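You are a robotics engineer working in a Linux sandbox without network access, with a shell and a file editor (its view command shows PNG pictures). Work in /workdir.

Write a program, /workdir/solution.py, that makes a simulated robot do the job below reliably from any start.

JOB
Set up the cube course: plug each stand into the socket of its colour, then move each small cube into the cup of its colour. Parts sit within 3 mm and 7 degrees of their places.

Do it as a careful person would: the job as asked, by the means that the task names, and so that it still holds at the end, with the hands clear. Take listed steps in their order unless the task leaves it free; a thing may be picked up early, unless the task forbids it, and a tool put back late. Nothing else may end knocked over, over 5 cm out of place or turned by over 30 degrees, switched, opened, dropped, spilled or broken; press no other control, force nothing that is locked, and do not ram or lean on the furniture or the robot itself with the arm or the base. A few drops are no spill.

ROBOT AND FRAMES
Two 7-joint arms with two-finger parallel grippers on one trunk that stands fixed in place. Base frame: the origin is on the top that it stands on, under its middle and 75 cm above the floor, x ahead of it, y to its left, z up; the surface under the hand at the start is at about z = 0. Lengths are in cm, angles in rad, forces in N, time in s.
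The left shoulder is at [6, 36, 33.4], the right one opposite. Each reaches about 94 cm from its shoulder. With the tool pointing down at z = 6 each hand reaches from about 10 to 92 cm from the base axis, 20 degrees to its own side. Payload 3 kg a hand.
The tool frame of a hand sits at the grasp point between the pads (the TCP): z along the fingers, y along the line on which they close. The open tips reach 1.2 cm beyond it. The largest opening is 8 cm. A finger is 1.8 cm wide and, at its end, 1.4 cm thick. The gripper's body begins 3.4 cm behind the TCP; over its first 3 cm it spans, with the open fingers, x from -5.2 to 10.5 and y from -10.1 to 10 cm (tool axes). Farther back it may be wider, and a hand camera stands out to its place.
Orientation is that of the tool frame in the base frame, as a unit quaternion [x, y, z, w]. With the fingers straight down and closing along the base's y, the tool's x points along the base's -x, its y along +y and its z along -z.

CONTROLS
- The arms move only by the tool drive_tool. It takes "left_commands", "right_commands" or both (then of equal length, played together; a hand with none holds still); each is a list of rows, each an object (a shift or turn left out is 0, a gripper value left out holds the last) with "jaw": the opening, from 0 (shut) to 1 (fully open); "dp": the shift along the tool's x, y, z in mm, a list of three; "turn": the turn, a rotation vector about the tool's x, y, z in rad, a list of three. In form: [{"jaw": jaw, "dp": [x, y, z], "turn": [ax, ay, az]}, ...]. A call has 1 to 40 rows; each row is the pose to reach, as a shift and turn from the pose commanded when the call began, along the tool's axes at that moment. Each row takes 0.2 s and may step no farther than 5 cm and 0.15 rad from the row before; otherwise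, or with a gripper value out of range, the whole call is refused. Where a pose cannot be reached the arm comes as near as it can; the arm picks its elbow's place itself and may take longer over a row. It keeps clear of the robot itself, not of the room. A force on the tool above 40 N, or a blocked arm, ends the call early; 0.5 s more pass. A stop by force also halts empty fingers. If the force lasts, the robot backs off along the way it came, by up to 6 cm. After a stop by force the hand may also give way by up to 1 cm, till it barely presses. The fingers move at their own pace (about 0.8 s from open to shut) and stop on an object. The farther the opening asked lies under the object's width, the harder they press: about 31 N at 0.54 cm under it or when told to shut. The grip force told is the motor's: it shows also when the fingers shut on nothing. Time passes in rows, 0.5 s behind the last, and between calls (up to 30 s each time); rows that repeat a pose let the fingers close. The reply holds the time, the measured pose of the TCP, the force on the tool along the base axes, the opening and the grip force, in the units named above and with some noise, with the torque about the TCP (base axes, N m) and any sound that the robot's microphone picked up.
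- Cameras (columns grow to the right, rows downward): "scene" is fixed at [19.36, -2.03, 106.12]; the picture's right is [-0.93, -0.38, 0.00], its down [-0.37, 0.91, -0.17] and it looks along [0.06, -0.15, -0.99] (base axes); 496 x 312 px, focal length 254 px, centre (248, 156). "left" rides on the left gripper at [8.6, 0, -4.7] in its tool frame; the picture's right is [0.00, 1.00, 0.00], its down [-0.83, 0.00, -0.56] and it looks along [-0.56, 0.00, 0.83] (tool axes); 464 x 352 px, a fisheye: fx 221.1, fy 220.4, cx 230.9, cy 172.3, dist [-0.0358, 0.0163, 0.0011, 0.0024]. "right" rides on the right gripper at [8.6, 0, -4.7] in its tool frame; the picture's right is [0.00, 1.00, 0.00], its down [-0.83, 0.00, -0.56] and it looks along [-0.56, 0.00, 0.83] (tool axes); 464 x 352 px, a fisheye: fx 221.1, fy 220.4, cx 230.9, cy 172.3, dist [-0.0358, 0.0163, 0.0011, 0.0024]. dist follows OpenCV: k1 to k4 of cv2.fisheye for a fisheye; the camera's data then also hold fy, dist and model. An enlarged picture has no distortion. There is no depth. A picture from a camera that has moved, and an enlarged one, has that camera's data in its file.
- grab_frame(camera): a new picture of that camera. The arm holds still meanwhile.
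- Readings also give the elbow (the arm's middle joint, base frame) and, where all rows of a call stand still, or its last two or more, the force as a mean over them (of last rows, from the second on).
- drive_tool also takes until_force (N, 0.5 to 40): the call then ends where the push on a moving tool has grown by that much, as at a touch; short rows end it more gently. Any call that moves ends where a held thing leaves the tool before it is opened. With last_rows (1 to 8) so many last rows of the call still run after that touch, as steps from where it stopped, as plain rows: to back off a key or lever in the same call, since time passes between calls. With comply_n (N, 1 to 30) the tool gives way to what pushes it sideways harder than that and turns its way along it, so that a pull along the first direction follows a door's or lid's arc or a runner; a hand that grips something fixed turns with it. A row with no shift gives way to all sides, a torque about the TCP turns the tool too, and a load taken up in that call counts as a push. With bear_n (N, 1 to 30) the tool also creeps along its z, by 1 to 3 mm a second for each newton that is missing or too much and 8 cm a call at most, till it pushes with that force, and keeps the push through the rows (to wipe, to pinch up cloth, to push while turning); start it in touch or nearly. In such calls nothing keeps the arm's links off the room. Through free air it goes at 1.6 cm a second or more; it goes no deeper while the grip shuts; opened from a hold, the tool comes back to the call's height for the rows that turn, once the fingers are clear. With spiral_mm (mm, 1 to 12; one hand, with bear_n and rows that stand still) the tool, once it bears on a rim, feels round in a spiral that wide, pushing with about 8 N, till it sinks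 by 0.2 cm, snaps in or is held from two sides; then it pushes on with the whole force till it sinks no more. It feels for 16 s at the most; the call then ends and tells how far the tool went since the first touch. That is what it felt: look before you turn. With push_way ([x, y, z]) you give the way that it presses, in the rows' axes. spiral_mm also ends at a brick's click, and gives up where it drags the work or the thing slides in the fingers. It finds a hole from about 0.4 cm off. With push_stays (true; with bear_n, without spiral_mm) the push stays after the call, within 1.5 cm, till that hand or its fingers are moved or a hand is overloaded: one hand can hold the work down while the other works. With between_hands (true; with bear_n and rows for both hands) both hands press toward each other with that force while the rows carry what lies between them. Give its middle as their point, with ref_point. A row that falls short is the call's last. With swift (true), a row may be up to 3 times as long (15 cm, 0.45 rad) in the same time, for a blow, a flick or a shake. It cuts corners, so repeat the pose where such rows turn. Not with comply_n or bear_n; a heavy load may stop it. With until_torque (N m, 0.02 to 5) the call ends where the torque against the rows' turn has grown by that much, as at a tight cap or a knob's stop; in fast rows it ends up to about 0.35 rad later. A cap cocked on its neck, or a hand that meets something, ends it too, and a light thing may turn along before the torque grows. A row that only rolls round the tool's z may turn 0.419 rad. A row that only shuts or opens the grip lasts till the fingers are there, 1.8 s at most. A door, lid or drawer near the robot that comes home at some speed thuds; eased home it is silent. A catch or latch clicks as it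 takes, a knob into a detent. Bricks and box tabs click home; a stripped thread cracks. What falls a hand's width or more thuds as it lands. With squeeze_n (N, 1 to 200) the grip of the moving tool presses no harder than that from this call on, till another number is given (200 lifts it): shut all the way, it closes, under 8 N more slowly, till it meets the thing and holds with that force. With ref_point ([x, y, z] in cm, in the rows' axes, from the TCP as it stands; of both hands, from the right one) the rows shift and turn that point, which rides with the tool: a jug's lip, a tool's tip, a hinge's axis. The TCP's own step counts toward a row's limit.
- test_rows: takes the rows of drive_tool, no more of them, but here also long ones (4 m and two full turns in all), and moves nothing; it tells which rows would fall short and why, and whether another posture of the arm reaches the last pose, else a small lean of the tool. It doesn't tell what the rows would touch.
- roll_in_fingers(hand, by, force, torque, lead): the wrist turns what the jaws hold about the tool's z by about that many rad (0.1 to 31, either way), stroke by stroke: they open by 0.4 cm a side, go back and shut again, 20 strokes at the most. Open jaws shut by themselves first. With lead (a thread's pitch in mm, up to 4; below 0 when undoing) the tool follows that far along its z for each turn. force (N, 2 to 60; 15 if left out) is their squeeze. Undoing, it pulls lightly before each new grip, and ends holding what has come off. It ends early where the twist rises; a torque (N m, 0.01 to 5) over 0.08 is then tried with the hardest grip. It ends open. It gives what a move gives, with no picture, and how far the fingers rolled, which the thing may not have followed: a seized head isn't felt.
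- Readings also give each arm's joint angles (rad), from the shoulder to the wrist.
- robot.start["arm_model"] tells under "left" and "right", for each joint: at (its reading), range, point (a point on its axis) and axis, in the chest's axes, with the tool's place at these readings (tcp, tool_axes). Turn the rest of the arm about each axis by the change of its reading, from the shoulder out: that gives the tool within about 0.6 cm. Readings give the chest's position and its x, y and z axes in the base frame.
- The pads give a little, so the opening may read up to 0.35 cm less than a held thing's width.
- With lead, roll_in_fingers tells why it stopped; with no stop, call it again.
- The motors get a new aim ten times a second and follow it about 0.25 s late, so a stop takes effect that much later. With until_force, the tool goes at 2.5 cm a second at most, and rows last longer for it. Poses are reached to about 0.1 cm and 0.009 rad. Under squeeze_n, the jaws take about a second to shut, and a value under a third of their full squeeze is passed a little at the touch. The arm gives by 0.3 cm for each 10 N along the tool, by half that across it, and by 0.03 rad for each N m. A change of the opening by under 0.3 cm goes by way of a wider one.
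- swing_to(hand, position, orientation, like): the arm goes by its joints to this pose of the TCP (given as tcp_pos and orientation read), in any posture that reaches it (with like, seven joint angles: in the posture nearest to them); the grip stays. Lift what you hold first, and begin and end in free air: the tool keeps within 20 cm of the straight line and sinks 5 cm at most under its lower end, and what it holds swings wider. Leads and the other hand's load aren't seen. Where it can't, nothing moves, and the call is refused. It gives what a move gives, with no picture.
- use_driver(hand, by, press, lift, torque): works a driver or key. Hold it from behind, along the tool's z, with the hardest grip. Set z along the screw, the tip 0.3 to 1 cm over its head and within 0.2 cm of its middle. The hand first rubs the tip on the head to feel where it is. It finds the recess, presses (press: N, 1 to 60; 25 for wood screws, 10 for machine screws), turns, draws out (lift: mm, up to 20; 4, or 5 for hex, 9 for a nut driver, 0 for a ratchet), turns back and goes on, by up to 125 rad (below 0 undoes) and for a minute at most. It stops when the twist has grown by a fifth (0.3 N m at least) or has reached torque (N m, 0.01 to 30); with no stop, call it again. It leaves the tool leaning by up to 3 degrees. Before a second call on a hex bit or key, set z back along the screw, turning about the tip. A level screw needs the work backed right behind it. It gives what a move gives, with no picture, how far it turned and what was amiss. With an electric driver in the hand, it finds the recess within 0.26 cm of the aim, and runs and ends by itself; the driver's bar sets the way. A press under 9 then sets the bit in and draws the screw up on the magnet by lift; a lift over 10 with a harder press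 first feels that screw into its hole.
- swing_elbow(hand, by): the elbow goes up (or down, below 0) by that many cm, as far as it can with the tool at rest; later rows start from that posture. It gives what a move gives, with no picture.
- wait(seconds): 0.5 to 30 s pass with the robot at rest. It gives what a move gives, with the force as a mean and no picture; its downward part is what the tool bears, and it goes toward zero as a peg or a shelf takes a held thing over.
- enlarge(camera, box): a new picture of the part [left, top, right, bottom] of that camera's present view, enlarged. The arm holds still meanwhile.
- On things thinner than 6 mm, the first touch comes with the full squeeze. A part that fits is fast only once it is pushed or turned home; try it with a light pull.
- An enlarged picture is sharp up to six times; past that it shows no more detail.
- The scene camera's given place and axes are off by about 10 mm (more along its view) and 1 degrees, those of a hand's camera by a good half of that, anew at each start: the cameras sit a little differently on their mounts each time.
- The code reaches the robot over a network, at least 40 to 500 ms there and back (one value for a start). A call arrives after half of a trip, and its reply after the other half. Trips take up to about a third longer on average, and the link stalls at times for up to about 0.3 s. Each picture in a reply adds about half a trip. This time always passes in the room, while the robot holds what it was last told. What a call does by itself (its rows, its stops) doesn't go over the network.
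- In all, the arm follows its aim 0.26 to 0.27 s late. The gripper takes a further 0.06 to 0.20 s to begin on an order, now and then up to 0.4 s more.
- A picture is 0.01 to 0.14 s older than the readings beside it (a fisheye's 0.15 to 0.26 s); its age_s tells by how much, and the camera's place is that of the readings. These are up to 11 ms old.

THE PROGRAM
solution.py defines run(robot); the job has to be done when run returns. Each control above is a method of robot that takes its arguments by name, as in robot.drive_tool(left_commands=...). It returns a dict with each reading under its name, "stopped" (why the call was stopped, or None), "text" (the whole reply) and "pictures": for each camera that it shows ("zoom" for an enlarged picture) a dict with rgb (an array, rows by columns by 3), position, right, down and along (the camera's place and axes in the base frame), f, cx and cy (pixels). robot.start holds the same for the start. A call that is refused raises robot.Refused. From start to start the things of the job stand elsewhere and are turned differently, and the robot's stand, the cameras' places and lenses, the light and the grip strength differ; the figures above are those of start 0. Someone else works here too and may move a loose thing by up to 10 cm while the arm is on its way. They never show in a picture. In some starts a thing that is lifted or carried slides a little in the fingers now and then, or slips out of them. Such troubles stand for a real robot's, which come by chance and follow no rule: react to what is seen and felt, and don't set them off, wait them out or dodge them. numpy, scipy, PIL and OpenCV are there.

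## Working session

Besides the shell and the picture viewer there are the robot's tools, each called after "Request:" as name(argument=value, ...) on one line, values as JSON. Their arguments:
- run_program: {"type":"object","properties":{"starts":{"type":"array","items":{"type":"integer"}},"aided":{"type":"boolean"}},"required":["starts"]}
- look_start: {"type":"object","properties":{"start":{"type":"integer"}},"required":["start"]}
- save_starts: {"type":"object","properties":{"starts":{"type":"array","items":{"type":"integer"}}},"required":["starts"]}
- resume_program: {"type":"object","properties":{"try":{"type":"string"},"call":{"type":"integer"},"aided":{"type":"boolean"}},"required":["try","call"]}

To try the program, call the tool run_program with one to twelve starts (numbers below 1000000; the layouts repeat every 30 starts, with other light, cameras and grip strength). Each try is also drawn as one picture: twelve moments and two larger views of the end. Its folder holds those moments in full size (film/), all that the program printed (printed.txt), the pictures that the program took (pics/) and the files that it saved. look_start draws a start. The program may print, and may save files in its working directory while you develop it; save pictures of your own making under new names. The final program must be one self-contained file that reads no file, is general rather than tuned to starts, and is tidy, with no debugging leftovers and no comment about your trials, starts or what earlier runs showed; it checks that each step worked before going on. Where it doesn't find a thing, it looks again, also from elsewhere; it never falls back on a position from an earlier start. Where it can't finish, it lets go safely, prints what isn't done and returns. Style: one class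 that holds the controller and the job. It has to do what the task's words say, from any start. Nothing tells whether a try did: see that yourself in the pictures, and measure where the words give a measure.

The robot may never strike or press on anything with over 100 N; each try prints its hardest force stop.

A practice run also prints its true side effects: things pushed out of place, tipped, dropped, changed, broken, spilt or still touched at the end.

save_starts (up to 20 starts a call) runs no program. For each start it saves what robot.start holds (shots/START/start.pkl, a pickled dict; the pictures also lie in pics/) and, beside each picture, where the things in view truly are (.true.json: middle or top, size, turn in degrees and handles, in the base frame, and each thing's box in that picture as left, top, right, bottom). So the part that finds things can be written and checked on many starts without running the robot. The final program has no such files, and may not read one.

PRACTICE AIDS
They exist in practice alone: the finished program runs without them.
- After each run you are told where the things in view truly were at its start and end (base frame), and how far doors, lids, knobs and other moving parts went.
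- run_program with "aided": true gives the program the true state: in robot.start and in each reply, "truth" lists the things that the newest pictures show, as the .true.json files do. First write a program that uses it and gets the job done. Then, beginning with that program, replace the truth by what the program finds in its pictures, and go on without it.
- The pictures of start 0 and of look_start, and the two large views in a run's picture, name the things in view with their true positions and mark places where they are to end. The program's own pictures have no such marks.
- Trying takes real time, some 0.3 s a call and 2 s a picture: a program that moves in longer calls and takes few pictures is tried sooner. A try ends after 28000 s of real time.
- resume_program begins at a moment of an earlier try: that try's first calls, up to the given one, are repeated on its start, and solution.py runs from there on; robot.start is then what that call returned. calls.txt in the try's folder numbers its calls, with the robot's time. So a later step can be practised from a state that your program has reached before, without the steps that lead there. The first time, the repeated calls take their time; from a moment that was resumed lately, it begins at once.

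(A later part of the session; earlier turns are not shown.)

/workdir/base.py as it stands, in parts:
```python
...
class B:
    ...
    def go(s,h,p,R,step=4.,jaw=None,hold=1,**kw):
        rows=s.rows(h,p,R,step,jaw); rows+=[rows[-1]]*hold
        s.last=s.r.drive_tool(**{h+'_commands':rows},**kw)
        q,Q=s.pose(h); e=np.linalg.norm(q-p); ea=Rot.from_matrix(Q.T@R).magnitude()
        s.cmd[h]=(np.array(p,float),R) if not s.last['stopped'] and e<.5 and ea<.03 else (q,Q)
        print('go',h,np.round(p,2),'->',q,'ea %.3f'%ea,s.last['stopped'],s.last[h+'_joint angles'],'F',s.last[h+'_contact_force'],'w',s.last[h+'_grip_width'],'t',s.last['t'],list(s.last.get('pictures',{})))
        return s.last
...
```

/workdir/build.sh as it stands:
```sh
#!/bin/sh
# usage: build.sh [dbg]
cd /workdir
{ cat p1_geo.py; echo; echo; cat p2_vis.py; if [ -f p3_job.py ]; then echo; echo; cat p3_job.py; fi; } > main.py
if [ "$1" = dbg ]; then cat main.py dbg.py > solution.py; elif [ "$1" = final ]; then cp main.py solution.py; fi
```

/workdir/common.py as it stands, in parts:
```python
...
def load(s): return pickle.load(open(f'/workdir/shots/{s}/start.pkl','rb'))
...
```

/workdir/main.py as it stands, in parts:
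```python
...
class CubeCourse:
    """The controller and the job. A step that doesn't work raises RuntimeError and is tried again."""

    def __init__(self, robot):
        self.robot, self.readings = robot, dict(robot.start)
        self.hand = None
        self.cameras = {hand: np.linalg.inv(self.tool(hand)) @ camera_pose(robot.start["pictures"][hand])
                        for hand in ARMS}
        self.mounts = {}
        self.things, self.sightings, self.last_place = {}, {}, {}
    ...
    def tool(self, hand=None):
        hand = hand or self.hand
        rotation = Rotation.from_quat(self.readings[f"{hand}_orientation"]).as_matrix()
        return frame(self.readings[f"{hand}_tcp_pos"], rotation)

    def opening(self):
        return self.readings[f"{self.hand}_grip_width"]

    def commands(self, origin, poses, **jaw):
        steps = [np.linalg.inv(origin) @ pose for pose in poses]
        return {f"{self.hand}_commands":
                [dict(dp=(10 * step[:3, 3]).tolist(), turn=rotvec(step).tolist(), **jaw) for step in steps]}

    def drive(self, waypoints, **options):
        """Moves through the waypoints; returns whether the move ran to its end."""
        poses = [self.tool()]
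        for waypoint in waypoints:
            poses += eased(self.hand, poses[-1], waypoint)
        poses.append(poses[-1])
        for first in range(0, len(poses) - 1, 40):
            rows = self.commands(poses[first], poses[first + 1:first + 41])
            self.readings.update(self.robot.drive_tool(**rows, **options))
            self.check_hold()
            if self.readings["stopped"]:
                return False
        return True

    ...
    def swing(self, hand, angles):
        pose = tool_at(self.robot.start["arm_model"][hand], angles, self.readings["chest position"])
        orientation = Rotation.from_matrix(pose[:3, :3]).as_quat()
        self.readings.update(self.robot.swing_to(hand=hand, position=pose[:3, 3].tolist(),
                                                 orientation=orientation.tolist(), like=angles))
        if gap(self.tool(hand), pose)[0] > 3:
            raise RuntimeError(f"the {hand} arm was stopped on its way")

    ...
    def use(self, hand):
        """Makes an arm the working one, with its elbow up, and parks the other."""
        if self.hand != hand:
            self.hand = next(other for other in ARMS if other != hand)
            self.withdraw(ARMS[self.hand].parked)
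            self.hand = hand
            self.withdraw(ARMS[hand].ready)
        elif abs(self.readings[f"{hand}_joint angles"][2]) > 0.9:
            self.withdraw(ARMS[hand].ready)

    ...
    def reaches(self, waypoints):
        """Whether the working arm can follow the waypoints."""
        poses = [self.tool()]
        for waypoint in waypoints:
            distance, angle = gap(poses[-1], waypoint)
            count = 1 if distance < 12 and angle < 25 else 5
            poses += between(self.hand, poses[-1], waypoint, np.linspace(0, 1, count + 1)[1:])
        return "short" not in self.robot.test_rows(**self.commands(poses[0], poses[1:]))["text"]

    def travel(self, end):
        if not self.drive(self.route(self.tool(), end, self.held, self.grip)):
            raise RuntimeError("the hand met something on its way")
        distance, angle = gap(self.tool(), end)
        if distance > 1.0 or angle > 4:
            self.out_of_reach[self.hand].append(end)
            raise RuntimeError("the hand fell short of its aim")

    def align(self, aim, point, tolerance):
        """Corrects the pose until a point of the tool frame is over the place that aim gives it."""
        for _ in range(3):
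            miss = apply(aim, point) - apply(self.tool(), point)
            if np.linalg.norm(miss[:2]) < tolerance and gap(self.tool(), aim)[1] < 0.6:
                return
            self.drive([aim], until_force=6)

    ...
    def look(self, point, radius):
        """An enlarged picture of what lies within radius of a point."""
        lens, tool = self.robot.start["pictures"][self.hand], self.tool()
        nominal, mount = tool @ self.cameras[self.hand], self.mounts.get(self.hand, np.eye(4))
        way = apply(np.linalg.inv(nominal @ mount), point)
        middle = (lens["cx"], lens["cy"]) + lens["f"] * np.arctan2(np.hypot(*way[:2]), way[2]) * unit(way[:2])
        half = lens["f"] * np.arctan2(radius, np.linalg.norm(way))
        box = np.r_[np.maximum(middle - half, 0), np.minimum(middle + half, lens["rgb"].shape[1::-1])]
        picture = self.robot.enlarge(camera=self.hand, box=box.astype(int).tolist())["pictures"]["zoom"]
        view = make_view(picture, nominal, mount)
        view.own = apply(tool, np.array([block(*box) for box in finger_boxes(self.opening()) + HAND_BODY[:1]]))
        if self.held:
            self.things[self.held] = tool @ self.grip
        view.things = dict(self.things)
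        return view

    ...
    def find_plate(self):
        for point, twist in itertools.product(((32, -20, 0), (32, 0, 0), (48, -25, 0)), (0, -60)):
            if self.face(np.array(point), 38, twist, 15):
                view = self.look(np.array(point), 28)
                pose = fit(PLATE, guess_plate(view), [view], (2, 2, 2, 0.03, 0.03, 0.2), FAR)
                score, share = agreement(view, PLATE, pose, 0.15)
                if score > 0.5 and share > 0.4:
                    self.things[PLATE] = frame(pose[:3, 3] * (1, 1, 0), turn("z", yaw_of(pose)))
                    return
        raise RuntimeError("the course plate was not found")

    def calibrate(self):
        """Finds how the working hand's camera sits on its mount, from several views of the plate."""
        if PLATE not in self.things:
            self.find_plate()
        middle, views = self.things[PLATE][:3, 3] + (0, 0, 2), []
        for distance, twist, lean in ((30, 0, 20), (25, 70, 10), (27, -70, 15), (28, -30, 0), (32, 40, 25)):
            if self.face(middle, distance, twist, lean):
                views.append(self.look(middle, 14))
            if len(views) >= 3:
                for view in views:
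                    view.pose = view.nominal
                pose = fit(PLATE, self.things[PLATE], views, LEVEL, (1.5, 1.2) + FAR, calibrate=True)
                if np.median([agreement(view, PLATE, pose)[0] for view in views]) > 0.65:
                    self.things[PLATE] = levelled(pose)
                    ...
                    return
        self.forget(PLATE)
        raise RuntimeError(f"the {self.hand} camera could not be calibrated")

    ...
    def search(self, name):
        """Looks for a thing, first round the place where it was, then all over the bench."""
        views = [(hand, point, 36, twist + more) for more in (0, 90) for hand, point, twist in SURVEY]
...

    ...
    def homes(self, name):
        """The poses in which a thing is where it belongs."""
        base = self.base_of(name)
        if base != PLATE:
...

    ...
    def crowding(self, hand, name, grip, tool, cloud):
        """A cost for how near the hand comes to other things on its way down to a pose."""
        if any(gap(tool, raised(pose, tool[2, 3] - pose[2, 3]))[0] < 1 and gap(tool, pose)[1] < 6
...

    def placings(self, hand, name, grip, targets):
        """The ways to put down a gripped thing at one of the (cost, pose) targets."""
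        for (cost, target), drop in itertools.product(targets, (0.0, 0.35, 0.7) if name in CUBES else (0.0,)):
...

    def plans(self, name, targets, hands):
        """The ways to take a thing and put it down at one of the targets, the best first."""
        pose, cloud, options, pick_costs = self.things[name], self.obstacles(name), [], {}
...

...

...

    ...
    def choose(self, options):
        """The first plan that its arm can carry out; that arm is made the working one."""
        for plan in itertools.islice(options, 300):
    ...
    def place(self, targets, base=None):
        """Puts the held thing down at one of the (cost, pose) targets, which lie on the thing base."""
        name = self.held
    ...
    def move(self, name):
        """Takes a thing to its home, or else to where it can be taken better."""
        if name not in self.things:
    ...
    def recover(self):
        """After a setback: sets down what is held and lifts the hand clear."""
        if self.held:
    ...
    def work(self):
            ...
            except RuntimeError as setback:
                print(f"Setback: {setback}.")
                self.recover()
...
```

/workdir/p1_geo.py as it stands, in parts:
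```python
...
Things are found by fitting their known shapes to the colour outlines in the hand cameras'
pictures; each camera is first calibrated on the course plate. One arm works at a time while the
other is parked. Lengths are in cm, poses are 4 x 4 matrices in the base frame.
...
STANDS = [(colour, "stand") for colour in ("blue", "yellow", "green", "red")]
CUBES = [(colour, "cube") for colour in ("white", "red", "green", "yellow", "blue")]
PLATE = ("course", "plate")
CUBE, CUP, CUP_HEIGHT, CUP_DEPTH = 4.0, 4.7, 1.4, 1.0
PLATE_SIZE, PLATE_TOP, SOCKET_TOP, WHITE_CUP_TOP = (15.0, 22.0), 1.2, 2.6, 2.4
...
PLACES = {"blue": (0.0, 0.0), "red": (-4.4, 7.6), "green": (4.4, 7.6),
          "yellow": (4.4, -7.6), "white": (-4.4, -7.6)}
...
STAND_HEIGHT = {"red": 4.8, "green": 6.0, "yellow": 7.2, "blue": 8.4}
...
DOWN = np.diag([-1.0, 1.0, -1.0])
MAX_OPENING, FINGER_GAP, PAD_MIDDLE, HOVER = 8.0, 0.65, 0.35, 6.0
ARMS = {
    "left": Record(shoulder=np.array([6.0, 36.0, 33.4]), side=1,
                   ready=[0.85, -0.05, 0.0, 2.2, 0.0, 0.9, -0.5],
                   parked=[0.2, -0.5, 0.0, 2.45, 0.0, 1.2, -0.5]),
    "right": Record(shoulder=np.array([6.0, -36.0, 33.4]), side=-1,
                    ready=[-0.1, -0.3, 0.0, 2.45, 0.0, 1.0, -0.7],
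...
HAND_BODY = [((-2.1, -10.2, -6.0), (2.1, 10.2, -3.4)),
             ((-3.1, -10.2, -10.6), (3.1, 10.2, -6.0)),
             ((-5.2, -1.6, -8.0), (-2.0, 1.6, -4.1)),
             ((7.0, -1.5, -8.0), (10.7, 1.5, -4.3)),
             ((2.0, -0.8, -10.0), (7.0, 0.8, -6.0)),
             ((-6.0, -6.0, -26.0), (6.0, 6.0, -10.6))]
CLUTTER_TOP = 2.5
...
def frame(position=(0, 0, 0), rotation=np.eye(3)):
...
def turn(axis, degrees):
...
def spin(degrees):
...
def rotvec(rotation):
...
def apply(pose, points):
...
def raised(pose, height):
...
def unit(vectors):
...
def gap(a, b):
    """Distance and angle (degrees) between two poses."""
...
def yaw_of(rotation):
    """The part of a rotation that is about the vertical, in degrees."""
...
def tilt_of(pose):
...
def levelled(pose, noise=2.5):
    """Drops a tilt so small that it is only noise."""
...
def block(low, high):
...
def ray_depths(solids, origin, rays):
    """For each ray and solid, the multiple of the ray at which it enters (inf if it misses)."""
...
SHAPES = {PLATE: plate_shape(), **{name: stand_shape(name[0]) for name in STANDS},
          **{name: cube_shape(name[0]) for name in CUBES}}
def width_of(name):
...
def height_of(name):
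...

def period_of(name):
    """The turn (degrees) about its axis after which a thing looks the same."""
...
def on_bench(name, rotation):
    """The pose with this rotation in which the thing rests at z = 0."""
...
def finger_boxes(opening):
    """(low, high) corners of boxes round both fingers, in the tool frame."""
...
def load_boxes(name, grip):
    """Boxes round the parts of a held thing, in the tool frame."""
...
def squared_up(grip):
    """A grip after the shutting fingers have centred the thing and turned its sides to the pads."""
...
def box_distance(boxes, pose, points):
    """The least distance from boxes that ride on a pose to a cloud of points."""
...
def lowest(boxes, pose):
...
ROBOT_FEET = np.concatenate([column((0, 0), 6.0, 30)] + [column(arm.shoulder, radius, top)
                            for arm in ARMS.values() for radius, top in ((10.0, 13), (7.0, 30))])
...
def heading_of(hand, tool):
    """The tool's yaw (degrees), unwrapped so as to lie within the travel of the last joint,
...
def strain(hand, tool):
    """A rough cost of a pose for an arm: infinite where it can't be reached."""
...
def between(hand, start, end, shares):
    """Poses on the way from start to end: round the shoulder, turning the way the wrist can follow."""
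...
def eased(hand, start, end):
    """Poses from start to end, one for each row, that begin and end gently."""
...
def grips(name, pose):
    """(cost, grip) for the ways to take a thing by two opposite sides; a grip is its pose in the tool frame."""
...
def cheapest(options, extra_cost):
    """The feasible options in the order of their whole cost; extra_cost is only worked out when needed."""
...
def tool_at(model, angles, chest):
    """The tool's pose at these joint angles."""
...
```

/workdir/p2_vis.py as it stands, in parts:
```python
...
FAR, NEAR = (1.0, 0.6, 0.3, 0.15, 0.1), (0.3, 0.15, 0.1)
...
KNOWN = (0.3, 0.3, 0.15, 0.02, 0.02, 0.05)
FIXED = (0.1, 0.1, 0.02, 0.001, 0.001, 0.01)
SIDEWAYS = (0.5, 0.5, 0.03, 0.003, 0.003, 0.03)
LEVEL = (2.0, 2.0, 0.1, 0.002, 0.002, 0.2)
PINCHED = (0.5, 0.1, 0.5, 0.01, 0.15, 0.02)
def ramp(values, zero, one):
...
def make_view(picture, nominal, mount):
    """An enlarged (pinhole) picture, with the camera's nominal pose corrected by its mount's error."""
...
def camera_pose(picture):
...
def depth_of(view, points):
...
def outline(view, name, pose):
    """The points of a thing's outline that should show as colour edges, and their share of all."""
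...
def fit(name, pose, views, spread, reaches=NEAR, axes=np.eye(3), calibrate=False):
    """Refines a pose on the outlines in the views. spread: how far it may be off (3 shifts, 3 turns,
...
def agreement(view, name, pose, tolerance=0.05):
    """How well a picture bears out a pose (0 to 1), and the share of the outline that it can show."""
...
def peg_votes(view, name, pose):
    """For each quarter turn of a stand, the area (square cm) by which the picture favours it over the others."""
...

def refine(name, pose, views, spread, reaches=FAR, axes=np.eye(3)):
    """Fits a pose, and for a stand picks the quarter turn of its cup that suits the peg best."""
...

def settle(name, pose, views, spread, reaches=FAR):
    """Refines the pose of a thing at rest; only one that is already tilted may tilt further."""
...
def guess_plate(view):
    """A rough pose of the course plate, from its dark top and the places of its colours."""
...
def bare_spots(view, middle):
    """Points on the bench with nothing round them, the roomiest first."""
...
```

```bash
cd /workdir && cat > p3_job.py <<'EOF'
# ---------------------------------------------------------------------------------- the job

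# Views of the bench: the hand, the point that it faces and the twist of its wrist.
SURVEY = [("right", (45, -22), -40), ("right", (55, -48), -40), ("left", (48, -15), 20), ("left", (30, 0), 60)]
FURTHER_VIEWS = [("left", (55, 10), 0), ("left", (20, -10), 0), ("right", (32, -55), 0), ("right", (66, -25), 0)]
HANDOVER = np.array([48.0, -12.0, 0.0])
ATTEMPTS = 9


def label(name):
    return "the " + " ".join(name)


class CubeCourse:
    """The controller and the job. A step that doesn't work raises RuntimeError and is tried again."""

    def __init__(self, robot):
        self.robot, self.readings = robot, dict(robot.start)
        self.hand, self.held, self.grip = None, None, None
        self.cameras = {hand: np.linalg.inv(self.tool(hand)) @ camera_pose(robot.start["pictures"][hand])
                        for hand in ARMS}
        self.mounts, self.things, self.last_seen = {}, {}, {}
        self.sightings = {name: [] for name in STANDS + CUBES}
        self.attempts = dict.fromkeys(STANDS + CUBES, 0)
        self.out_of_reach = {hand: [] for hand in ARMS}
        self.failed_grasps = []

    # ------------------------------------------------------------------ moving

    def tool(self, hand=None):
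        hand = hand or self.hand
        rotation = Rotation.from_quat(self.readings[f"{hand}_orientation"]).as_matrix()
        return frame(self.readings[f"{hand}_tcp_pos"], rotation)

    def opening(self):
        return self.readings[f"{self.hand}_grip_width"]

    def commands(self, origin, poses, width=None):
        jaw = {} if width is None else {"jaw": min(width / MAX_OPENING, 1.0)}
        steps = [np.linalg.inv(origin) @ pose for pose in poses]
        return {f"{self.hand}_commands":
                [dict(dp=(10 * step[:3, 3]).tolist(), turn=rotvec(step).tolist(), **jaw) for step in steps]}

    def drive(self, waypoints, width=None, **options):
        """Moves through the waypoints; returns whether the move ran to its end."""
        poses = [self.tool()]
        for waypoint in waypoints:
            poses += eased(self.hand, poses[-1], waypoint)
        poses.append(poses[-1])
        for first in range(0, len(poses) - 1, 40):
            rows = self.commands(poses[first], poses[first + 1:first + 41], width)
            self.readings.update(self.robot.drive_tool(**rows, **options))
            self.check_hold()
            if self.readings["stopped"]:
                return False
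        return True

    def check_hold(self):
        if self.held and abs(self.opening() - width_of(self.held)) > 0.6:
            name, self.held = self.held, None
            self.things[name] = self.tool() @ self.grip
            self.forget(name)
            raise RuntimeError(f"{label(name)} is not between the fingers")

    def set_jaws(self, width):
        self.readings.update(self.robot.drive_tool(**self.commands(np.eye(4), [np.eye(4)], width)))

    def rise(self, height):
        self.drive([raised(self.tool(), height)])

    def withdraw(self, angles):
        """Lifts the working hand clear of the bench and swings its arm to a posture."""
        if self.tool()[2, 3] < 23:
            self.rise(24 - self.tool()[2, 3])
        pose = tool_at(self.robot.start["arm_model"][self.hand], angles, self.readings["chest position"])
        orientation = Rotation.from_matrix(pose[:3, :3]).as_quat()
        self.readings.update(self.robot.swing_to(hand=self.hand, position=pose[:3, 3].tolist(),
                                                 orientation=orientation.tolist(), like=angles))
        if gap(self.tool(), pose)[0] > 3:
            raise RuntimeError(f"the {self.hand} arm was stopped on its way")

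    def use(self, hand):
        """Makes an arm the working one, with its elbow up, and parks the other."""
        if self.hand != hand:
            self.hand = next(other for other in ARMS if other != hand)
            self.withdraw(ARMS[self.hand].parked)
            self.hand = hand
            self.withdraw(ARMS[hand].ready)
        elif abs(self.readings[f"{hand}_joint angles"][2]) > 0.9 and not self.held:
            self.withdraw(ARMS[hand].ready)

    def cloud(self, without=None):
        """Points on the surfaces of the known things."""
        clouds = [apply(pose, SHAPES[name].cloud) for name, pose in self.things.items() if name != without]
        return np.concatenate([np.zeros((0, 3)), *clouds])

    def route(self, start, end, name=None, grip=None):
        """Waypoints up, across and down: over everything, or with a load as low as is safe."""
        boxes = HAND_BODY + finger_boxes(MAX_OPENING) + (load_boxes(name, grip) if name else [])
        cloud, floor = self.cloud(name), CLUTTER_TOP + 2
        if not name and np.linalg.norm((end - start)[:2, 3]) > 3:
            floor = max(STAND_HEIGHT.values()) + 2
        for height in np.arange(min(start[2, 3], end[2, 3]), 32, 1.5):
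            first, last = (raised(pose, max(height - pose[2, 3], 0)) for pose in (start, end))
            if all(lowest(boxes, pose) > floor and box_distance(boxes, pose, cloud) > 1.3
                   for pose in eased(self.hand, first, last)):
                break
        return [first] * bool(height > start[2, 3]) + [last] * bool(height > end[2, 3]) + [end]

    def reaches(self, waypoints):
        """Whether the working arm can follow the waypoints."""
        poses = [self.tool()]
        for waypoint in waypoints:
            distance, angle = gap(poses[-1], waypoint)
            count = 1 if distance < 12 and angle < 25 else 5
            poses += between(self.hand, poses[-1], waypoint, np.linspace(0, 1, count + 1)[1:])
        return "short" not in self.robot.test_rows(**self.commands(poses[0], poses[1:]))["text"]

    def travel(self, end, width=None):
        if not self.drive(self.route(self.tool(), end, self.held, self.grip), width):
            raise RuntimeError("the hand was stopped on its way")
        distance, angle = gap(self.tool(), end)
        if distance > 1.0 or angle > 4:
            self.out_of_reach[self.hand].append(end)
            raise RuntimeError("the hand fell short of its aim")

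    def align(self, aim, point, tolerance):
        """Corrects the pose until a point of the tool frame is over the place that aim gives it."""
        for _ in range(3):
            miss = apply(aim, point) - apply(self.tool(), point)
            if np.linalg.norm(miss[:2]) < tolerance and gap(self.tool(), aim)[1] < 0.6:
                return
            self.drive([aim], until_force=6)

    # ------------------------------------------------------------------ looking

    def viewpoint(self, point, distance, yaw, lean):
        """The tool pose, well above the bench, at which the camera faces a point."""
        camera = self.cameras[self.hand]
        axes = turn("z", yaw) @ turn("y", lean) @ DOWN @ camera[:3, :3]
        tool = frame(point - distance * axes @ unit(np.array([0, -0.15, 1])), axes) @ np.linalg.inv(camera)
        return raised(tool, max(19 - tool[2, 3], 0))

    def go_to_best(self, options):
        """Travels to the cheapest of the (cost, tool pose) options that the arm reaches."""
        for _, tool in sorted(options, key=lambda option: option[0]):
            if strain(self.hand, tool) < np.inf and self.reaches(self.route(self.tool(), tool, self.held, self.grip)):
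                self.travel(tool, None if self.held else MAX_OPENING)
                return True
        return False

    def face(self, point, distance, twist, lean):
        """Brings the camera to where it faces a point, with the wrist twisted and leant about that far."""
        yaw = twist + np.subtract(*heading_of(self.hand, frame(point, DOWN)))
        return self.go_to_best([(abs(more_yaw) / 25 + abs(more_lean) / 11,
                                 self.viewpoint(point, distance, yaw + more_yaw, lean + more_lean))
                                for more_yaw in (0, -25, 25, -50, 50, -80, 80) for more_lean in (0, -12, 12, -25)])

    def look(self, point, radius):
        """An enlarged picture of what lies within radius of a point."""
        lens, tool = self.robot.start["pictures"][self.hand], self.tool()
        nominal, mount = tool @ self.cameras[self.hand], self.mounts.get(self.hand, np.eye(4))
        way = apply(np.linalg.inv(nominal @ mount), point)
        middle = (lens["cx"], lens["cy"]) + lens["f"] * np.arctan2(np.hypot(*way[:2]), way[2]) * unit(way[:2])
        half = lens["f"] * np.arctan2(radius, np.linalg.norm(way))
        box = np.r_[np.maximum(middle - half, 0), np.minimum(middle + half, lens["rgb"].shape[1::-1])]
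        picture = self.robot.enlarge(camera=self.hand, box=box.astype(int).tolist())["pictures"]["zoom"]
        view = make_view(picture, nominal, mount)
        view.own = apply(tool, np.array([block(*box) for box in finger_boxes(self.opening()) + HAND_BODY[:1]]))
        if self.held:
            self.things[self.held] = tool @ self.grip
        view.things = dict(self.things)
        return view

    def forget(self, name):
        self.last_seen[name], self.sightings[name] = self.things.pop(name), []

    def track(self, name, view, subject):
        """Checks a known thing against a picture. Its pose is renewed if it has moved or is the subject."""
        pose = self.things[name]
        if outline(view, name, pose).share < (0.25 if subject else 0.5):
            return
        seen = fit(name, pose, [view], KNOWN if subject else SIDEWAYS, FAR[1:])
        score = agreement(view, name, seen)[0]
        distance, angle = gap(seen, pose)
        if score < (0.55 if subject else 0.3) or score > 0.7 and (distance > 0.7 or angle > 7):
            self.forget(name)
            del view.things[name]
        elif subject:
            views = self.sightings[name] = self.sightings[name][-3:] + [view]
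            self.things[name] = view.things[name] = turn_peg(name, seen, views)

    def take_in(self, view, subject=None):
        known = [name for name in STANDS + CUBES if name in self.things and name != self.held]
        for name in sorted(known, key=lambda name: depth_of(view, self.things[name][:3, 3])):
            self.track(name, view, name == subject)
        for name in STANDS + CUBES:
            if name not in self.things:
                self.sightings[name] = self.sightings[name][-3:] + [view]

    def identify(self):
        """Seeks each thing whose place isn't known in the pictures taken since it was lost."""
        for name in STANDS + CUBES:
            if name not in self.things and self.sightings[name]:
                hints = [self.last_seen[name]] if name in self.last_seen else []
                strength, pose = locate(name, self.sightings[name], hints)
                if strength > 0.27:
                    self.things[name] = pose
                    for view in itertools.chain(*self.sightings.values()):
                        view.things.setdefault(name, pose)

    def examine(self, point, distance=36, twist=0):
        """Takes in a wide view round a point, if the working hand can get one."""
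        if self.face(point, distance, twist, 10):
            view = self.look(point, 0.68 * distance)
            self.take_in(view)
            return view
        return None

    def look_at(self, name):
        """Takes in a close view of a thing from where the hand is; returns whether it was found there."""
        self.take_in(self.look(middle_of(name, self.things[name]), 10), name)
        self.identify()
        return name in self.things

    def study_peg(self, name):
        """Looks at a stand from the side on which its peg shows best."""
        pose, options = self.things[name], []
        peg = apply(pose, SHAPES[name].solids[1])
        others = np.concatenate([apply(self.things[other], SHAPES[other].solids) for other in self.things if other != name])
        for yaw in yaw_of(pose) + np.arange(22.5, 360, 45):
            tool = self.viewpoint(peg.mean(0), 24, yaw, -20)
            eye = (tool @ self.cameras[self.hand])[:3, 3]
            hidden = (ray_depths(others, eye, np.maximum(peg, (-99, -99, 2)) - eye).min(1) < 1).mean()
            options.append((8 * hidden + strain(self.hand, tool), tool))
        if self.go_to_best(options):
            self.look_at(name)

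    def find_plate(self):
        for point, twist in itertools.product(((32, -20, 0), (32, 0, 0), (48, -25, 0)), (0, -60)):
            if self.face(np.array(point), 38, twist, 15):
                view = self.look(np.array(point), 28)
                pose = fit(PLATE, guess_plate(view), [view], (2, 2, 2, 0.03, 0.03, 0.2), FAR)
                score, share = agreement(view, PLATE, pose, 0.15)
                if score > 0.5 and share > 0.2:
                    self.things[PLATE] = frame(pose[:3, 3] * (1, 1, 0), turn("z", yaw_of(pose)))
                    return
        raise RuntimeError("the course plate was not found")

    def calibrate(self):
        """Finds how the working hand's camera sits on its mount, from several views of the plate."""
        if PLATE not in self.things:
            self.find_plate()
        middle, views = self.things[PLATE][:3, 3] + (0, 0, 2), []
        for distance, twist, lean in ((30, 0, 20), (25, 70, 10), (27, -70, 15), (28, -30, 0), (32, 40, 25)):
            if self.face(middle, distance, twist, lean):
                views.append(self.look(middle, 14))
            if len(views) >= 3:
                for view in views:
                    view.pose = view.nominal
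                pose = fit(PLATE, self.things[PLATE], views, LEVEL, (1.5, 1.2) + FAR, calibrate=True)
                if np.median([agreement(view, PLATE, pose)[0] for view in views]) > 0.65:
                    self.things[PLATE] = levelled(pose)
                    self.mounts[self.hand] = np.linalg.inv(views[0].nominal) @ views[0].pose
                    return
        del self.things[PLATE]
        raise RuntimeError(f"the {self.hand} camera could not be calibrated")

    def survey(self):
        self.mounts.clear()
        for hand, (x, y), twist in SURVEY:
            self.use(hand)
            if hand not in self.mounts:
                self.calibrate()
            self.examine(np.array([x, y, 0]), 36, twist)
        self.identify()

    def search(self, name):
        """Looks for a thing, first round the place where it was, then all over the bench."""
        views = [(hand, point, 36, twist + more) for more in (0, 90) for hand, point, twist in FURTHER_VIEWS + SURVEY]
        views.sort(key=lambda view: view[0] != self.hand)
        if name in self.last_seen:
            views[:0] = [(self.hand, self.last_seen[name][:2, 3], 30, twist) for twist in (0, 80, -80)]
        for hand, (x, y), distance, twist in views:
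            self.use(hand)
            self.examine(np.array([x, y, 0]), distance, twist)
            self.identify()
            if name in self.things:
                return
        raise RuntimeError(f"{label(name)} was not found")

    # ------------------------------------------------------------------ planning

    def homes(self, name):
        """The poses in which a thing is where it belongs."""
        base = base_of(name)
        if base != PLATE:
            position = (0, 0, CUBE - CUP_DEPTH)
        elif name in CUBES:
            position = (*PLACES["white"], WHITE_CUP_TOP + CUBE - CUP_DEPTH)
        else:
            position = (*PLACES[name[0]], PLATE_TOP + height_of(name))
        home = levelled(self.things[base]) @ frame(position)
        return [home @ spin(angle) for angle in range(0, 360, period_of(name))]

    def is_home(self, name):
        if name not in self.things or base_of(name) not in self.things or name == self.held:
            return False
        gaps = [gap(self.things[name], home) for home in self.homes(name)]
        return any(distance < 0.35 and angle < 6 for distance, angle in gaps)

    def is_out_of_reach(self, hand, tool):
        return any(np.linalg.norm((tool - pose)[:3, 3] * (1, 1, 0.1)) < 0.6 and gap(tool, pose)[1] < 4
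                   for pose in self.out_of_reach[hand])

    def crowding(self, name, tool, cloud):
        """A cost for how near the hand comes to other things on its way down to a pose."""
        fingers = finger_boxes(width_of(name) + 2 * FINGER_GAP)
        room = min(lowest(fingers, tool) - 0.3, lowest(HAND_BODY, tool) - CLUTTER_TOP)
        cloud = np.concatenate([cloud, ROBOT_FEET])
        cloud = cloud[np.linalg.norm(cloud[:, :2] - tool[:2, 3], axis=1) < 30]
        for height in np.linspace(0, HOVER, 4):
            if room > 0.25:
                room = min(room, box_distance(HAND_BODY + fingers, raised(tool, height), cloud))
        return 2 * ramp(room, 1.2, 0.25) ** 2 if room > 0.25 else np.inf

    def placings(self, hand, name, grip, targets):
        """The ways to put down a gripped thing at one of the (cost, pose) targets."""
        for (cost, target), drop in itertools.product(targets, (0.0, 0.35, 0.7) if name in CUBES else (0.0,)):
            place = raised(target, drop) @ np.linalg.inv(grip)
            yield Record(cost=cost + 3 * drop + strain(hand, place), hand=hand, name=name, grip=grip,
                         target=target, drop=drop, place=place)

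    def plans(self, name, targets):
        """The ways to take a thing and put it down at one of the targets, the best first."""
        pose, cloud, options, pick_costs = self.things[name], self.cloud(name), [], {}
        for hand, (cost, grip) in itertools.product(ARMS, grips(name, pose)):
            pick = pose @ np.linalg.inv(grip)
            cost += strain(hand, pick) + 1.5 * (hand != self.hand)
            cost += sum(4 for other in self.failed_grasps if gap(pick, other)[0] < 2 and gap(pick, other)[1] < 45)
            for option in self.placings(hand, name, grip, targets) if cost < np.inf else ():
                option.cost, option.pick = option.cost + cost, pick
                options.append(option)

        def crowding(option):
            key = id(option.grip)
            if key not in pick_costs:
                fits = box_distance(HAND_BODY, option.pick, apply(pose, SHAPES[name].cloud)) > 0.3
                pick_costs[key] = self.crowding(name, option.pick, cloud) if fits else np.inf
            return pick_costs[key] + (pick_costs[key] < np.inf and self.crowding(name, option.place, cloud))

        return cheapest(options, crowding)

    def choose(self, plans):
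        """The first plan that its arm can carry out; that arm is made the working one."""
        for plan in itertools.islice(plans, 300):
            if self.is_out_of_reach(plan.hand, plan.pick) or self.is_out_of_reach(plan.hand, plan.place):
                continue
            self.use(plan.hand)
            over_pick, over_place = raised(plan.pick, HOVER), raised(plan.place, HOVER)
            going = self.route(self.tool(), over_pick) + [plan.pick]
            carrying = [over_pick] + self.route(over_pick, over_place, plan.name, plan.grip) + [plan.place]
            if self.reaches(going + carrying):
                return plan
            self.out_of_reach[plan.hand].append(plan.place if self.reaches(going) else plan.pick)
        return None

    def resting_places(self, name):
        """(cost, pose) for bare places within reach of both arms where a thing can stand to be taken anew."""
        spots = []
        for twist in (0, 60, -60):
            view = None if spots else self.examine(HANDOVER, 36, twist)
            spots += [spot for spot in (bare_spots(view, HANDOVER) if view else [])
                      if all(28 < np.linalg.norm((spot - arm.shoulder)[:2]) < 74 for arm in ARMS.values())]
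        rests = [on_bench(name, turn("z", yaw_of(self.things[PLATE]) + yaw)) for yaw in range(0, 360, 90)]
        return [(0.3 * index, frame(spot) @ rest) for index, spot in enumerate(spots[:5]) for rest in rests]

    # ------------------------------------------------------------------ handling

    def pick(self, plan):
        """Takes a thing; returns False if it turns out not to lie as the plan has it."""
        name = plan.name
        self.travel(raised(plan.pick, HOVER), width_of(name) + 2 * FINGER_GAP)
        if not self.look_at(name):
            return False
        pose = levelled(self.things[name])
        pick = pose @ np.linalg.inv(plan.grip)
        distance, angle = gap(pick, plan.pick)
        if distance > 1.0 or angle > 8 or self.crowding(name, pick, self.cloud(name)) == np.inf:
            return False
        self.drive([raised(pick, 3.0)])
        self.drive([pick], until_force=5)
        if self.tool()[2, 3] > pick[2, 3] + 0.5:
            self.failed_grasps.append(pick)
            raise RuntimeError(f"the fingers met something beside {label(name)}")
        self.align(pick, np.zeros(3), 0.08)
        self.set_jaws(0)
        self.held, self.grip = name, squared_up(np.linalg.inv(self.tool()) @ pose)
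        self.check_hold()
        self.rise(HOVER)
        return True

    def measure_grip(self, view):
        """Finds how the held thing sits in the fingers."""
        name, tool = self.held, self.tool()
        best, best_score = None, 0.0
        for shift, sink, lean in [(0, 0, 0), *itertools.product((0, -0.8, 0.8), (0, 0.7), (0, -15, 15))]:
            start = tool @ frame((shift, 0, sink), turn("y", lean)) @ self.grip
            pose = refine(name, start, [view], PINCHED, FAR[1:], tool[:3, :3])
            score = agreement(view, name, pose)[0]
            if score > best_score:
                best, best_score = pose, score
            if best_score > 0.8:
                break
        if best_score < 0.5:
            raise RuntimeError(f"{label(name)} could not be seen in the hand")
        self.grip = np.linalg.inv(tool) @ best
        self.things[name] = view.things[name] = best

    def hover_over(self, targets):
        """Carries the held thing to above the best of the (cost, pose) targets and returns that plan."""
        name, cloud = self.held, self.cloud(self.held)
        for plan in itertools.islice(cheapest(list(self.placings(self.hand, name, self.grip, targets)),
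                                              lambda option: self.crowding(name, option.place, cloud)), 12):
            over = raised(plan.place, HOVER)
            if self.reaches(self.route(self.tool(), over, name, self.grip) + [plan.place]):
                self.travel(over)
                return plan
        raise RuntimeError(f"{label(name)} can't be put down as it is held")

    def place(self, targets, base=None):
        """Puts the held thing down at one of the (cost, pose) targets, which lie on the thing base."""
        name = self.held
        for _ in range(5):
            plan = self.hover_over(targets)
            view = self.look(self.tool()[:3, 3] - (0, 0, 2 + height_of(name) / 2), 10)
            self.measure_grip(view)
            target, depth = plan.target, 0.0
            if base:
                seen = fit(base, self.things[base], [view], FIXED)
                if agreement(view, base, seen)[0] < 0.5:
                    raise RuntimeError(f"the place for {label(name)} looks different")
                target = levelled(seen) @ np.linalg.inv(levelled(self.things[base])) @ target
                depth = CUP_DEPTH if name in CUBES else SOCKET_TOP - PLATE_TOP
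            place = raised(target, plan.drop) @ np.linalg.inv(self.grip)
            if gap(place, plan.place)[1] > 30 or self.crowding(name, place, self.cloud(name)) == np.inf:
                continue
            if self.lower(place, depth, plan.drop):
                self.release(target)
                return
            self.rise(3.0)
        raise RuntimeError(f"{label(name)} did not go into its place")

    def lower(self, place, depth, drop):
        """Lowers the held thing by feel into a hollow of some depth, up to drop above its floor."""
        over = raised(place, depth - drop + 0.45)
        self.drive([raised(over, 1.2)])
        if not self.drive([over], until_force=5):
            return False
        self.align(over, apply(self.grip, np.array([0, 0, -height_of(self.held)])), 0.05)
        self.drive([raised(place, 0 if drop else -0.3)], until_force=8 if depth else 3)
        return self.tool()[2, 3] - place[2, 3] < max(depth - drop - 0.55, 0.18 if depth else 0.5)

    def release(self, pose):
        name, self.held = self.held, None
        self.set_jaws(width_of(name) + 2 * FINGER_GAP)
        self.things[name], self.sightings[name] = pose, []
        self.rise(HOVER)
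        self.look_at(name)

    def move(self, name):
        """Takes a thing to its home, or else to where it can be taken better."""
        if name not in self.things:
            self.search(name)
        if period_of(name) > 90 and tilt_of(self.things[name]) < 20:
            self.study_peg(name)
        if name not in self.things or self.is_home(name):
            return
        targets, base = [(0, home) for home in self.homes(name)], base_of(name)
        plan = self.choose(self.plans(name, targets))
        if not plan:
            targets, base = self.resting_places(name), None
            plan = name in self.things and self.choose(self.plans(name, targets))
        if not plan:
            raise RuntimeError(f"there is no way to take {label(name)}")
        if self.pick(plan):
            self.place(targets, base)

    def recover(self):
        """After a setback: sets down what is held and lifts the hand clear."""
        if self.held:
            try:
                self.place(self.resting_places(self.held))
            except (RuntimeError, self.robot.Refused):
                if self.held:
                    self.drive([raised(self.tool(), 1 - self.tool()[2, 3])], until_force=3)
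                    self.release(self.tool() @ self.grip)
        else:
            self.set_jaws(max(self.opening(), CUP + 2 * FINGER_GAP))
            self.rise(max(15 - self.tool()[2, 3], 1))

    # ------------------------------------------------------------------ the steps in their order

    def undone(self):
        return [name for name in STANDS + CUBES if not self.is_home(name)]

    def next_thing(self):
        """All stands come before any cube. A lying stand needs the most room, so it goes first;
        a thing that keeps failing waits for the others."""
        undone = self.undone()
        due = [name for name in undone if name in STANDS] or undone
        return min((name for name in due if self.attempts[name] < ATTEMPTS), default=None,
                   key=lambda name: (self.attempts[name] // 3, tilt_of(self.things.get(name, np.eye(4))) < 20))

    def attempt(self, step, *arguments):
        """Runs a step and returns whether it worked."""
        try:
            step(*arguments)
            return True
        except (RuntimeError, self.robot.Refused) as setback:
            print(f"Setback: {setback}.")
            if step != self.recover:
                self.attempt(self.recover)
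            return False

    def inspect(self):
        """Looks at the whole course from two sides."""
        for twist in (-45, 45):
            middle = self.things[PLATE][:3, 3] + (0, 0, 6)
            if self.face(middle, 30, twist, 10):
                self.take_in(self.look(middle, 17))
        self.identify()

    def work(self):
        if any(self.attempt(self.survey) for _ in range(3)):
            while name := self.next_thing():
                self.attempts[name] += 1
                self.attempt(self.move, name)
                if not self.undone():
                    self.attempt(self.inspect)
        self.attempt(self.withdraw, ARMS[self.hand].ready)
        for name in self.undone():
            print(f"Not done: {label(name)} is not in its place.")


def run(robot):
    CubeCourse(robot).work()
EOF
python - <<'EOF'
s=open('/workdir/p1_geo.py').read()
s=s.replace('''def period_of(name):''','''def middle_of(name, pose):
    return apply(pose, np.array([0, 0, -height_of(name) / 2]))


def base_of(name):
    """The thing that has the socket or the cup for this one."""
    stand = (name[0], "stand")
    return stand if name in CUBES and stand in STANDS else PLATE


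def period_of(name):''')
open('/workdir/p1_geo.py','w').write(s)
s=open('/workdir/p2_vis.py').read()
a=s.index("def refine("); b=s.index("def settle(")
s=s[:a]+'''def turn_peg(name, pose, views):
    """The pose with the quarter turn about the thing's axis that suits its peg best."""
    if period_of(name) == 90:
        return pose
    votes = sum(peg_votes(view, name, fit(name, pose, [view], SIDEWAYS, NEAR[:2])) for view in views)
    return pose @ spin(90 * votes.argmax()) if votes.max() > votes[0] + 0.05 else pose


def refine(name, pose, views, spread, reaches=FAR, axes=np.eye(3)):
    """Fits a pose, and again if the peg turns out to be turned otherwise."""
    pose = fit(name, pose, views, spread, reaches, axes)
    turned = turn_peg(name, pose, views)
    return pose if turned is pose else fit(name, turned, views, spread, NEAR, axes)


'''+s[b:]
open('/workdir/p2_vis.py','w').write(s)
EOF
cat > dbg.py <<'EOF'


# ======== DEV WRAPPER ========
import pickle, time, traceback, os
np.set_printoptions(precision=2, suppress=True, linewidth=200)
_LOG = open('log.txt', 'w'); _S = Record(depth=0, n=0, views=[], job=None, t0=time.time(), calls=0)
def _log(*a): print(' ' * _S.depth + ' '.join(str(x) for x in a), file=_LOG, flush=True)
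def _p(p): return '%s y%.1f t%.1f' % (p[:3, 3], yaw_of(p) if tilt_of(p) < 90 else yaw_of(p[:3, :3] @ DOWN), min(tilt_of(p), 180 - tilt_of(p)))
def _f(x):
    if isinstance(x, np.ndarray): return _p(x) if x.shape == (4, 4) else str(x) if x.size < 8 else 'arr'
    if isinstance(x, tuple) and x and isinstance(x[0], str): return x[0][0] + x[1][0]
    if isinstance(x, Record):
        if hasattr(x, 'place'): return 'plan(%s c%.1f drop%.2f grip%s pick %s place %s)' % (x.hand, x.cost, x.drop, x.grip[:3, 3], _p(x.pick) if hasattr(x, 'pick') else '-', _p(x.place))
        return 'view%s' % getattr(x, 'n', '')
    if isinstance(x, list): return '[%d]' % len(x)
    if isinstance(x, float): return '%.2f' % x
    return str(x)[:30]
class _Robot:
    def __init__(s, r): s.r, s.start, s.Refused = r, r.start, r.Refused
    def __getattr__(s, k):
        def call(**kw):
            out = getattr(s.r, k)(**kw); _S.calls += 1; h = _S.job.hand
            if k == 'test_rows':
                if 'short' in out['text']: _log('#%d test:' % _S.calls, out['text'][:230].replace('\n', ' '))
            elif k != 'enlarge':
                T = frame(out[h + '_tcp_pos'], Rotation.from_quat(out[h + '_orientation']).as_matrix())
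                _log('#%d %s t%.0f' % (_S.calls, k[:5], out['t']), {a: b for a, b in kw.items() if 'command' not in a and k == 'drive_tool'} or '', _p(T), 'F', out[h + '_contact_force'], 'w', out[h + '_grip_width'], 'j3 %.2f' % out[h + '_joint angles'][2], 'STOP ' + str(out['stopped'])[:90] if out['stopped'] else '', 'SOUND ' + out['text'][out['text'].find('sound'):][:60] if 'sound' in out['text'] else '')
            else: _S.pic = out['pictures']['zoom']; _S.truth = out.get('truth')
            return out
        return call
def _wrap(name):
    fn = getattr(CubeCourse, name)
    def w(self, *a, **k):
        _log('>' + name, *map(_f, a)); _S.depth += 1
        try: r = fn(self, *a, **k)
        except Exception as e: _log('!!', repr(e)); raise
        finally: _S.depth -= 1
        if r is not None and r is not True: _log('<' + name, _f(r))
        return r
    setattr(CubeCourse, name, w)
for _n in 'survey calibrate search move study_peg choose pick place hover_over lower release recover inspect resting_places forget'.split(): _wrap(_n)
_look, _track, _locate, _mg = CubeCourse.look, CubeCourse.track, locate, CubeCourse.measure_grip
def look(self, point, radius):
    v = _look(self, point, radius); v.n = _S.n; _S.n += 1
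    _S.views.append(dict(pic=_S.pic, nominal=v.nominal, pose=v.pose, own=v.own, before=dict(v.things), after=v.things, hand=self.hand, held=self.held, tool=self.tool(), truth=_S.truth))
    _log('#%d LOOK view%d f%.0f' % (_S.calls, v.n, v.f)); return v
def track(self, name, view, subject):
    p = self.things[name]; _track(self, name, view, subject)
    if subject or name not in self.things:
        q = self.things.get(name, fit(name, p, [view], SIDEWAYS, FAR[1:]))
        _log('track', _f(name), 'LOST' if name not in self.things else '', _p(q), 'moved %s %.1f' % (q[:3, 3] - p[:3, 3], gap(p, q)[1]), 'score %.2f/%.2f' % agreement(view, name, q), peg_votes(view, name, q) if period_of(name) > 90 else '')
def locate(name, views, hints=()):
    t = time.time(); e, p = _locate(name, views, hints)
    _log('locate', _f(name), [v.n for v in views], 'ev %.2f' % e, _p(p) if p is not None else None, '%.1fs' % (time.time() - t)); return e, p
def measure_grip(self, view):
    g = self.grip; _mg(self, view); n = self.held; b = base_of(n)
    seen = fit(b, self.things[b], [view], FIXED) if b in self.things else None
    _log('grip', self.grip[:3, 3], 'change', (self.grip - g)[:3, 3], np.degrees(rotvec(self.grip[:3, :3] @ g[:3, :3].T)), 'score %.2f/%.2f' % agreement(view, n, self.things[n]), peg_votes(view, n, self.things[n]) if period_of(n) > 90 else '',
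         '' if seen is None else '| base %s %.2f score %.2f/%.2f' % ((seen - self.things[b])[:3, 3], gap(seen, self.things[b])[1], *agreement(view, b, seen)))
CubeCourse.look, CubeCourse.track, CubeCourse.measure_grip = look, track, measure_grip
def run(robot):
    job = _S.job = CubeCourse(_Robot(robot))
    try: job.work()
    except Exception: _log(traceback.format_exc()); print(traceback.format_exc()[-600:])
    for n, p in job.things.items(): _log('END', _f(n), _p(p))
    print('t %.0f real %.0f cpu %.0f views %d attempts' % (job.readings['t'], time.time() - _S.t0, time.process_time(), _S.n), list(job.attempts.values()))
    for v in _S.views: v['pic'] = {**v['pic'], 'rgb': cv2.imencode('.png', v['pic']['rgb'])[1]}
    pickle.dump(_S.views, open('views.pkl', 'wb'))
EOF
./build.sh dbg && python -c "import main" && python - <<'EOF'
import json
for s in range(30):
    T=json.load(open(f'/workdir/shots/{s}/pics/000_scene.true.json'))['things']
    print(s,[ (t['name'],t['centre'][:2]) for t in T if 'course' in t['name'] or 'board' in t['name']][:2], [t['tilt'] for t in T if t['name']=='cube stand'])
EOF
```

```text
0 [] [0, 0, 0, 0]
1 [] [0, 0, 0, 0]
2 [] [60, 0, 0, 0]
3 [] [0, 0, 0, 0]
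4 [] [0, 0, 0, 0]
5 [] [0, 0, 0, 0]
6 [] [64, 0, 0, 0]
7 [] [0, 0, 0, 0]
8 [] [0, 0, 0, 0]
9 [] [0, 0, 0, 0]
10 [] [0, 0, 0, 0]
11 [('mini breadboard', [78.1, 4.5])] [74, 0, 0, 0]
12 [] [0, 0, 0, 0]
13 [('mini breadboard', [78.1, 4.5]), ('half-size breadboard', [77.5, 12.8])] [60, 0, 0, 0]
14 [] [0, 0, 0, 0]
15 [] [0, 0, 0, 0]
16 [] [0, 0, 0, 0]
17 [] [0, 0, 0, 0]
18 [] [0, 0, 0, 0]
19 [] [0, 0, 0, 0]
20 [('mini breadboard', [78.1, 4.5]), ('double breadboard', [73.2, -18.4])] [64, 0, 0, 0]
21 [] [0, 0, 0, 0]
22 [] [0, 0, 0, 0]
23 [] [0, 0, 0, 0]
24 [] [0, 0, 0, 0]
25 [] [0, 0, 0, 0]
26 [] [0, 0, 0, 0]
27 [] [0, 0, 0, 0]
28 [] [0, 0, 0, 0]
29 [] [0, 0, 0, 0]
```

Request:
run_program(starts=[0])

```text
start 0: the program ran to its end; ended at 355 s after 226 calls; force stops 0; side effects: none; picture: runs/012_start0/film.png
truly, at the start (base frame, cm): small cube middle [42.9, -37.3, 2.0], turned -158.0 degrees; cube stand middle [37.4, -10.7, 3.0], turned 1.0 degrees; small cube middle [46.8, -18.5, 2.0], turned 68.0 degrees; cube stand middle [37.5, -17.1, 4.8], turned -89.0 degrees; small blue cube middle [29.9, 8.7, 2.2], turned 92.0 degrees; cube stand middle [37.6, -23.5, 3.6], turned -179.0 degrees; small cube middle [50.7, -48.8, 2.0], turned 84.0 degrees; cube stand middle [37.7, -29.9, 4.2], turned 1.0 degrees; small cube middle [48.2, -9.9, 2.0], turned 15.0 degrees; parts scale middle [27.5, -61.5, 0.9], turned -90.0 degrees; white jumper wire middle [47.1, 2.9, 0.3]; black jumper wire middle [47.3, 3.0, 0.3]; spare ribbon cable middle [46.5, 3.8, 0.3]; pliers middle [49.7, -62.7, 0.8], turned -30.0 degrees; four-way jumper socket middle [55.7, 4.5, 0.3], turned -10.0 degrees; four-way jumper plug middle [39.5, -2.0, 0.1], turned -121.0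 degrees
truly, at the end (base frame, cm): small cube middle [19.5, -25.0, 3.4], turned -180.0 degrees; cube stand middle [19.6, -9.9, 3.6], turned 90.0 degrees; small cube middle [19.6, -9.9, 7.0], turned 90.0 degrees; cube stand middle [24.0, -17.5, 5.4], turned -90.0 degrees; small blue cube middle [23.9, -17.5, 10.6], turned 90.0 degrees; cube stand middle [28.4, -9.8, 4.2], turned -90.0 degrees; small cube middle [28.4, -9.9, 8.2], turned -180.0 degrees; cube stand middle [28.4, -25.0, 4.8], turned -90.0 degrees; small cube middle [28.3, -25.0, 9.4], turned 0.0 degrees; jumper pin middle [42.3, -3.9, 0.1], turned -86.0 degrees; jumper pin middle [41.6, -2.4, 0.1], turned -101.0 degrees; four-way jumper plug middle [39.5, -2.0, 0.1], turned -121.0 degrees; white jumper wire middle [47.1, 2.9, 0.3]; black jumper wire middle [47.3, 3.0, 0.3]; spare ribbon cable middle [46.5, 3.8, 0.3]; stand holder middle [37.6, -20.3, 0.7], turned -89.0 degrees
truly, parts that move: coarse current knob turns from 0 (shut) to 270 (open) degrees: 27 at the start, 27 to 27 on the way, 27 at the end; parts scale tare button slides from 0 (shut) to 2 (open) mm: -0 at the start, -0 to -0 on the way, -0 at the end; coarse voltage knob turns from 0 (shut) to 270 (open) degrees: 40.5 at the start, 40.5 to 40.5 on the way, 40.5 at the end; fine current knob turns from 0 (shut) to 270 (open) degrees: 185 at the start, 185 to 185 on the way, 185 at the end; test key slides from 0 (shut) to 2 (open) mm: -0 at the start, -0 to -0 on the way, -0 at the end; fine voltage knob turns from 0 (shut) to 270 (open) degrees: 94.5 at the start, 94.5 to 94.5 on the way, 94.5 at the end
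t 355 real 481 cpu 31 views 44 attempts [1, 1, 1, 1, 1, 1, 1, 1, 1]
```

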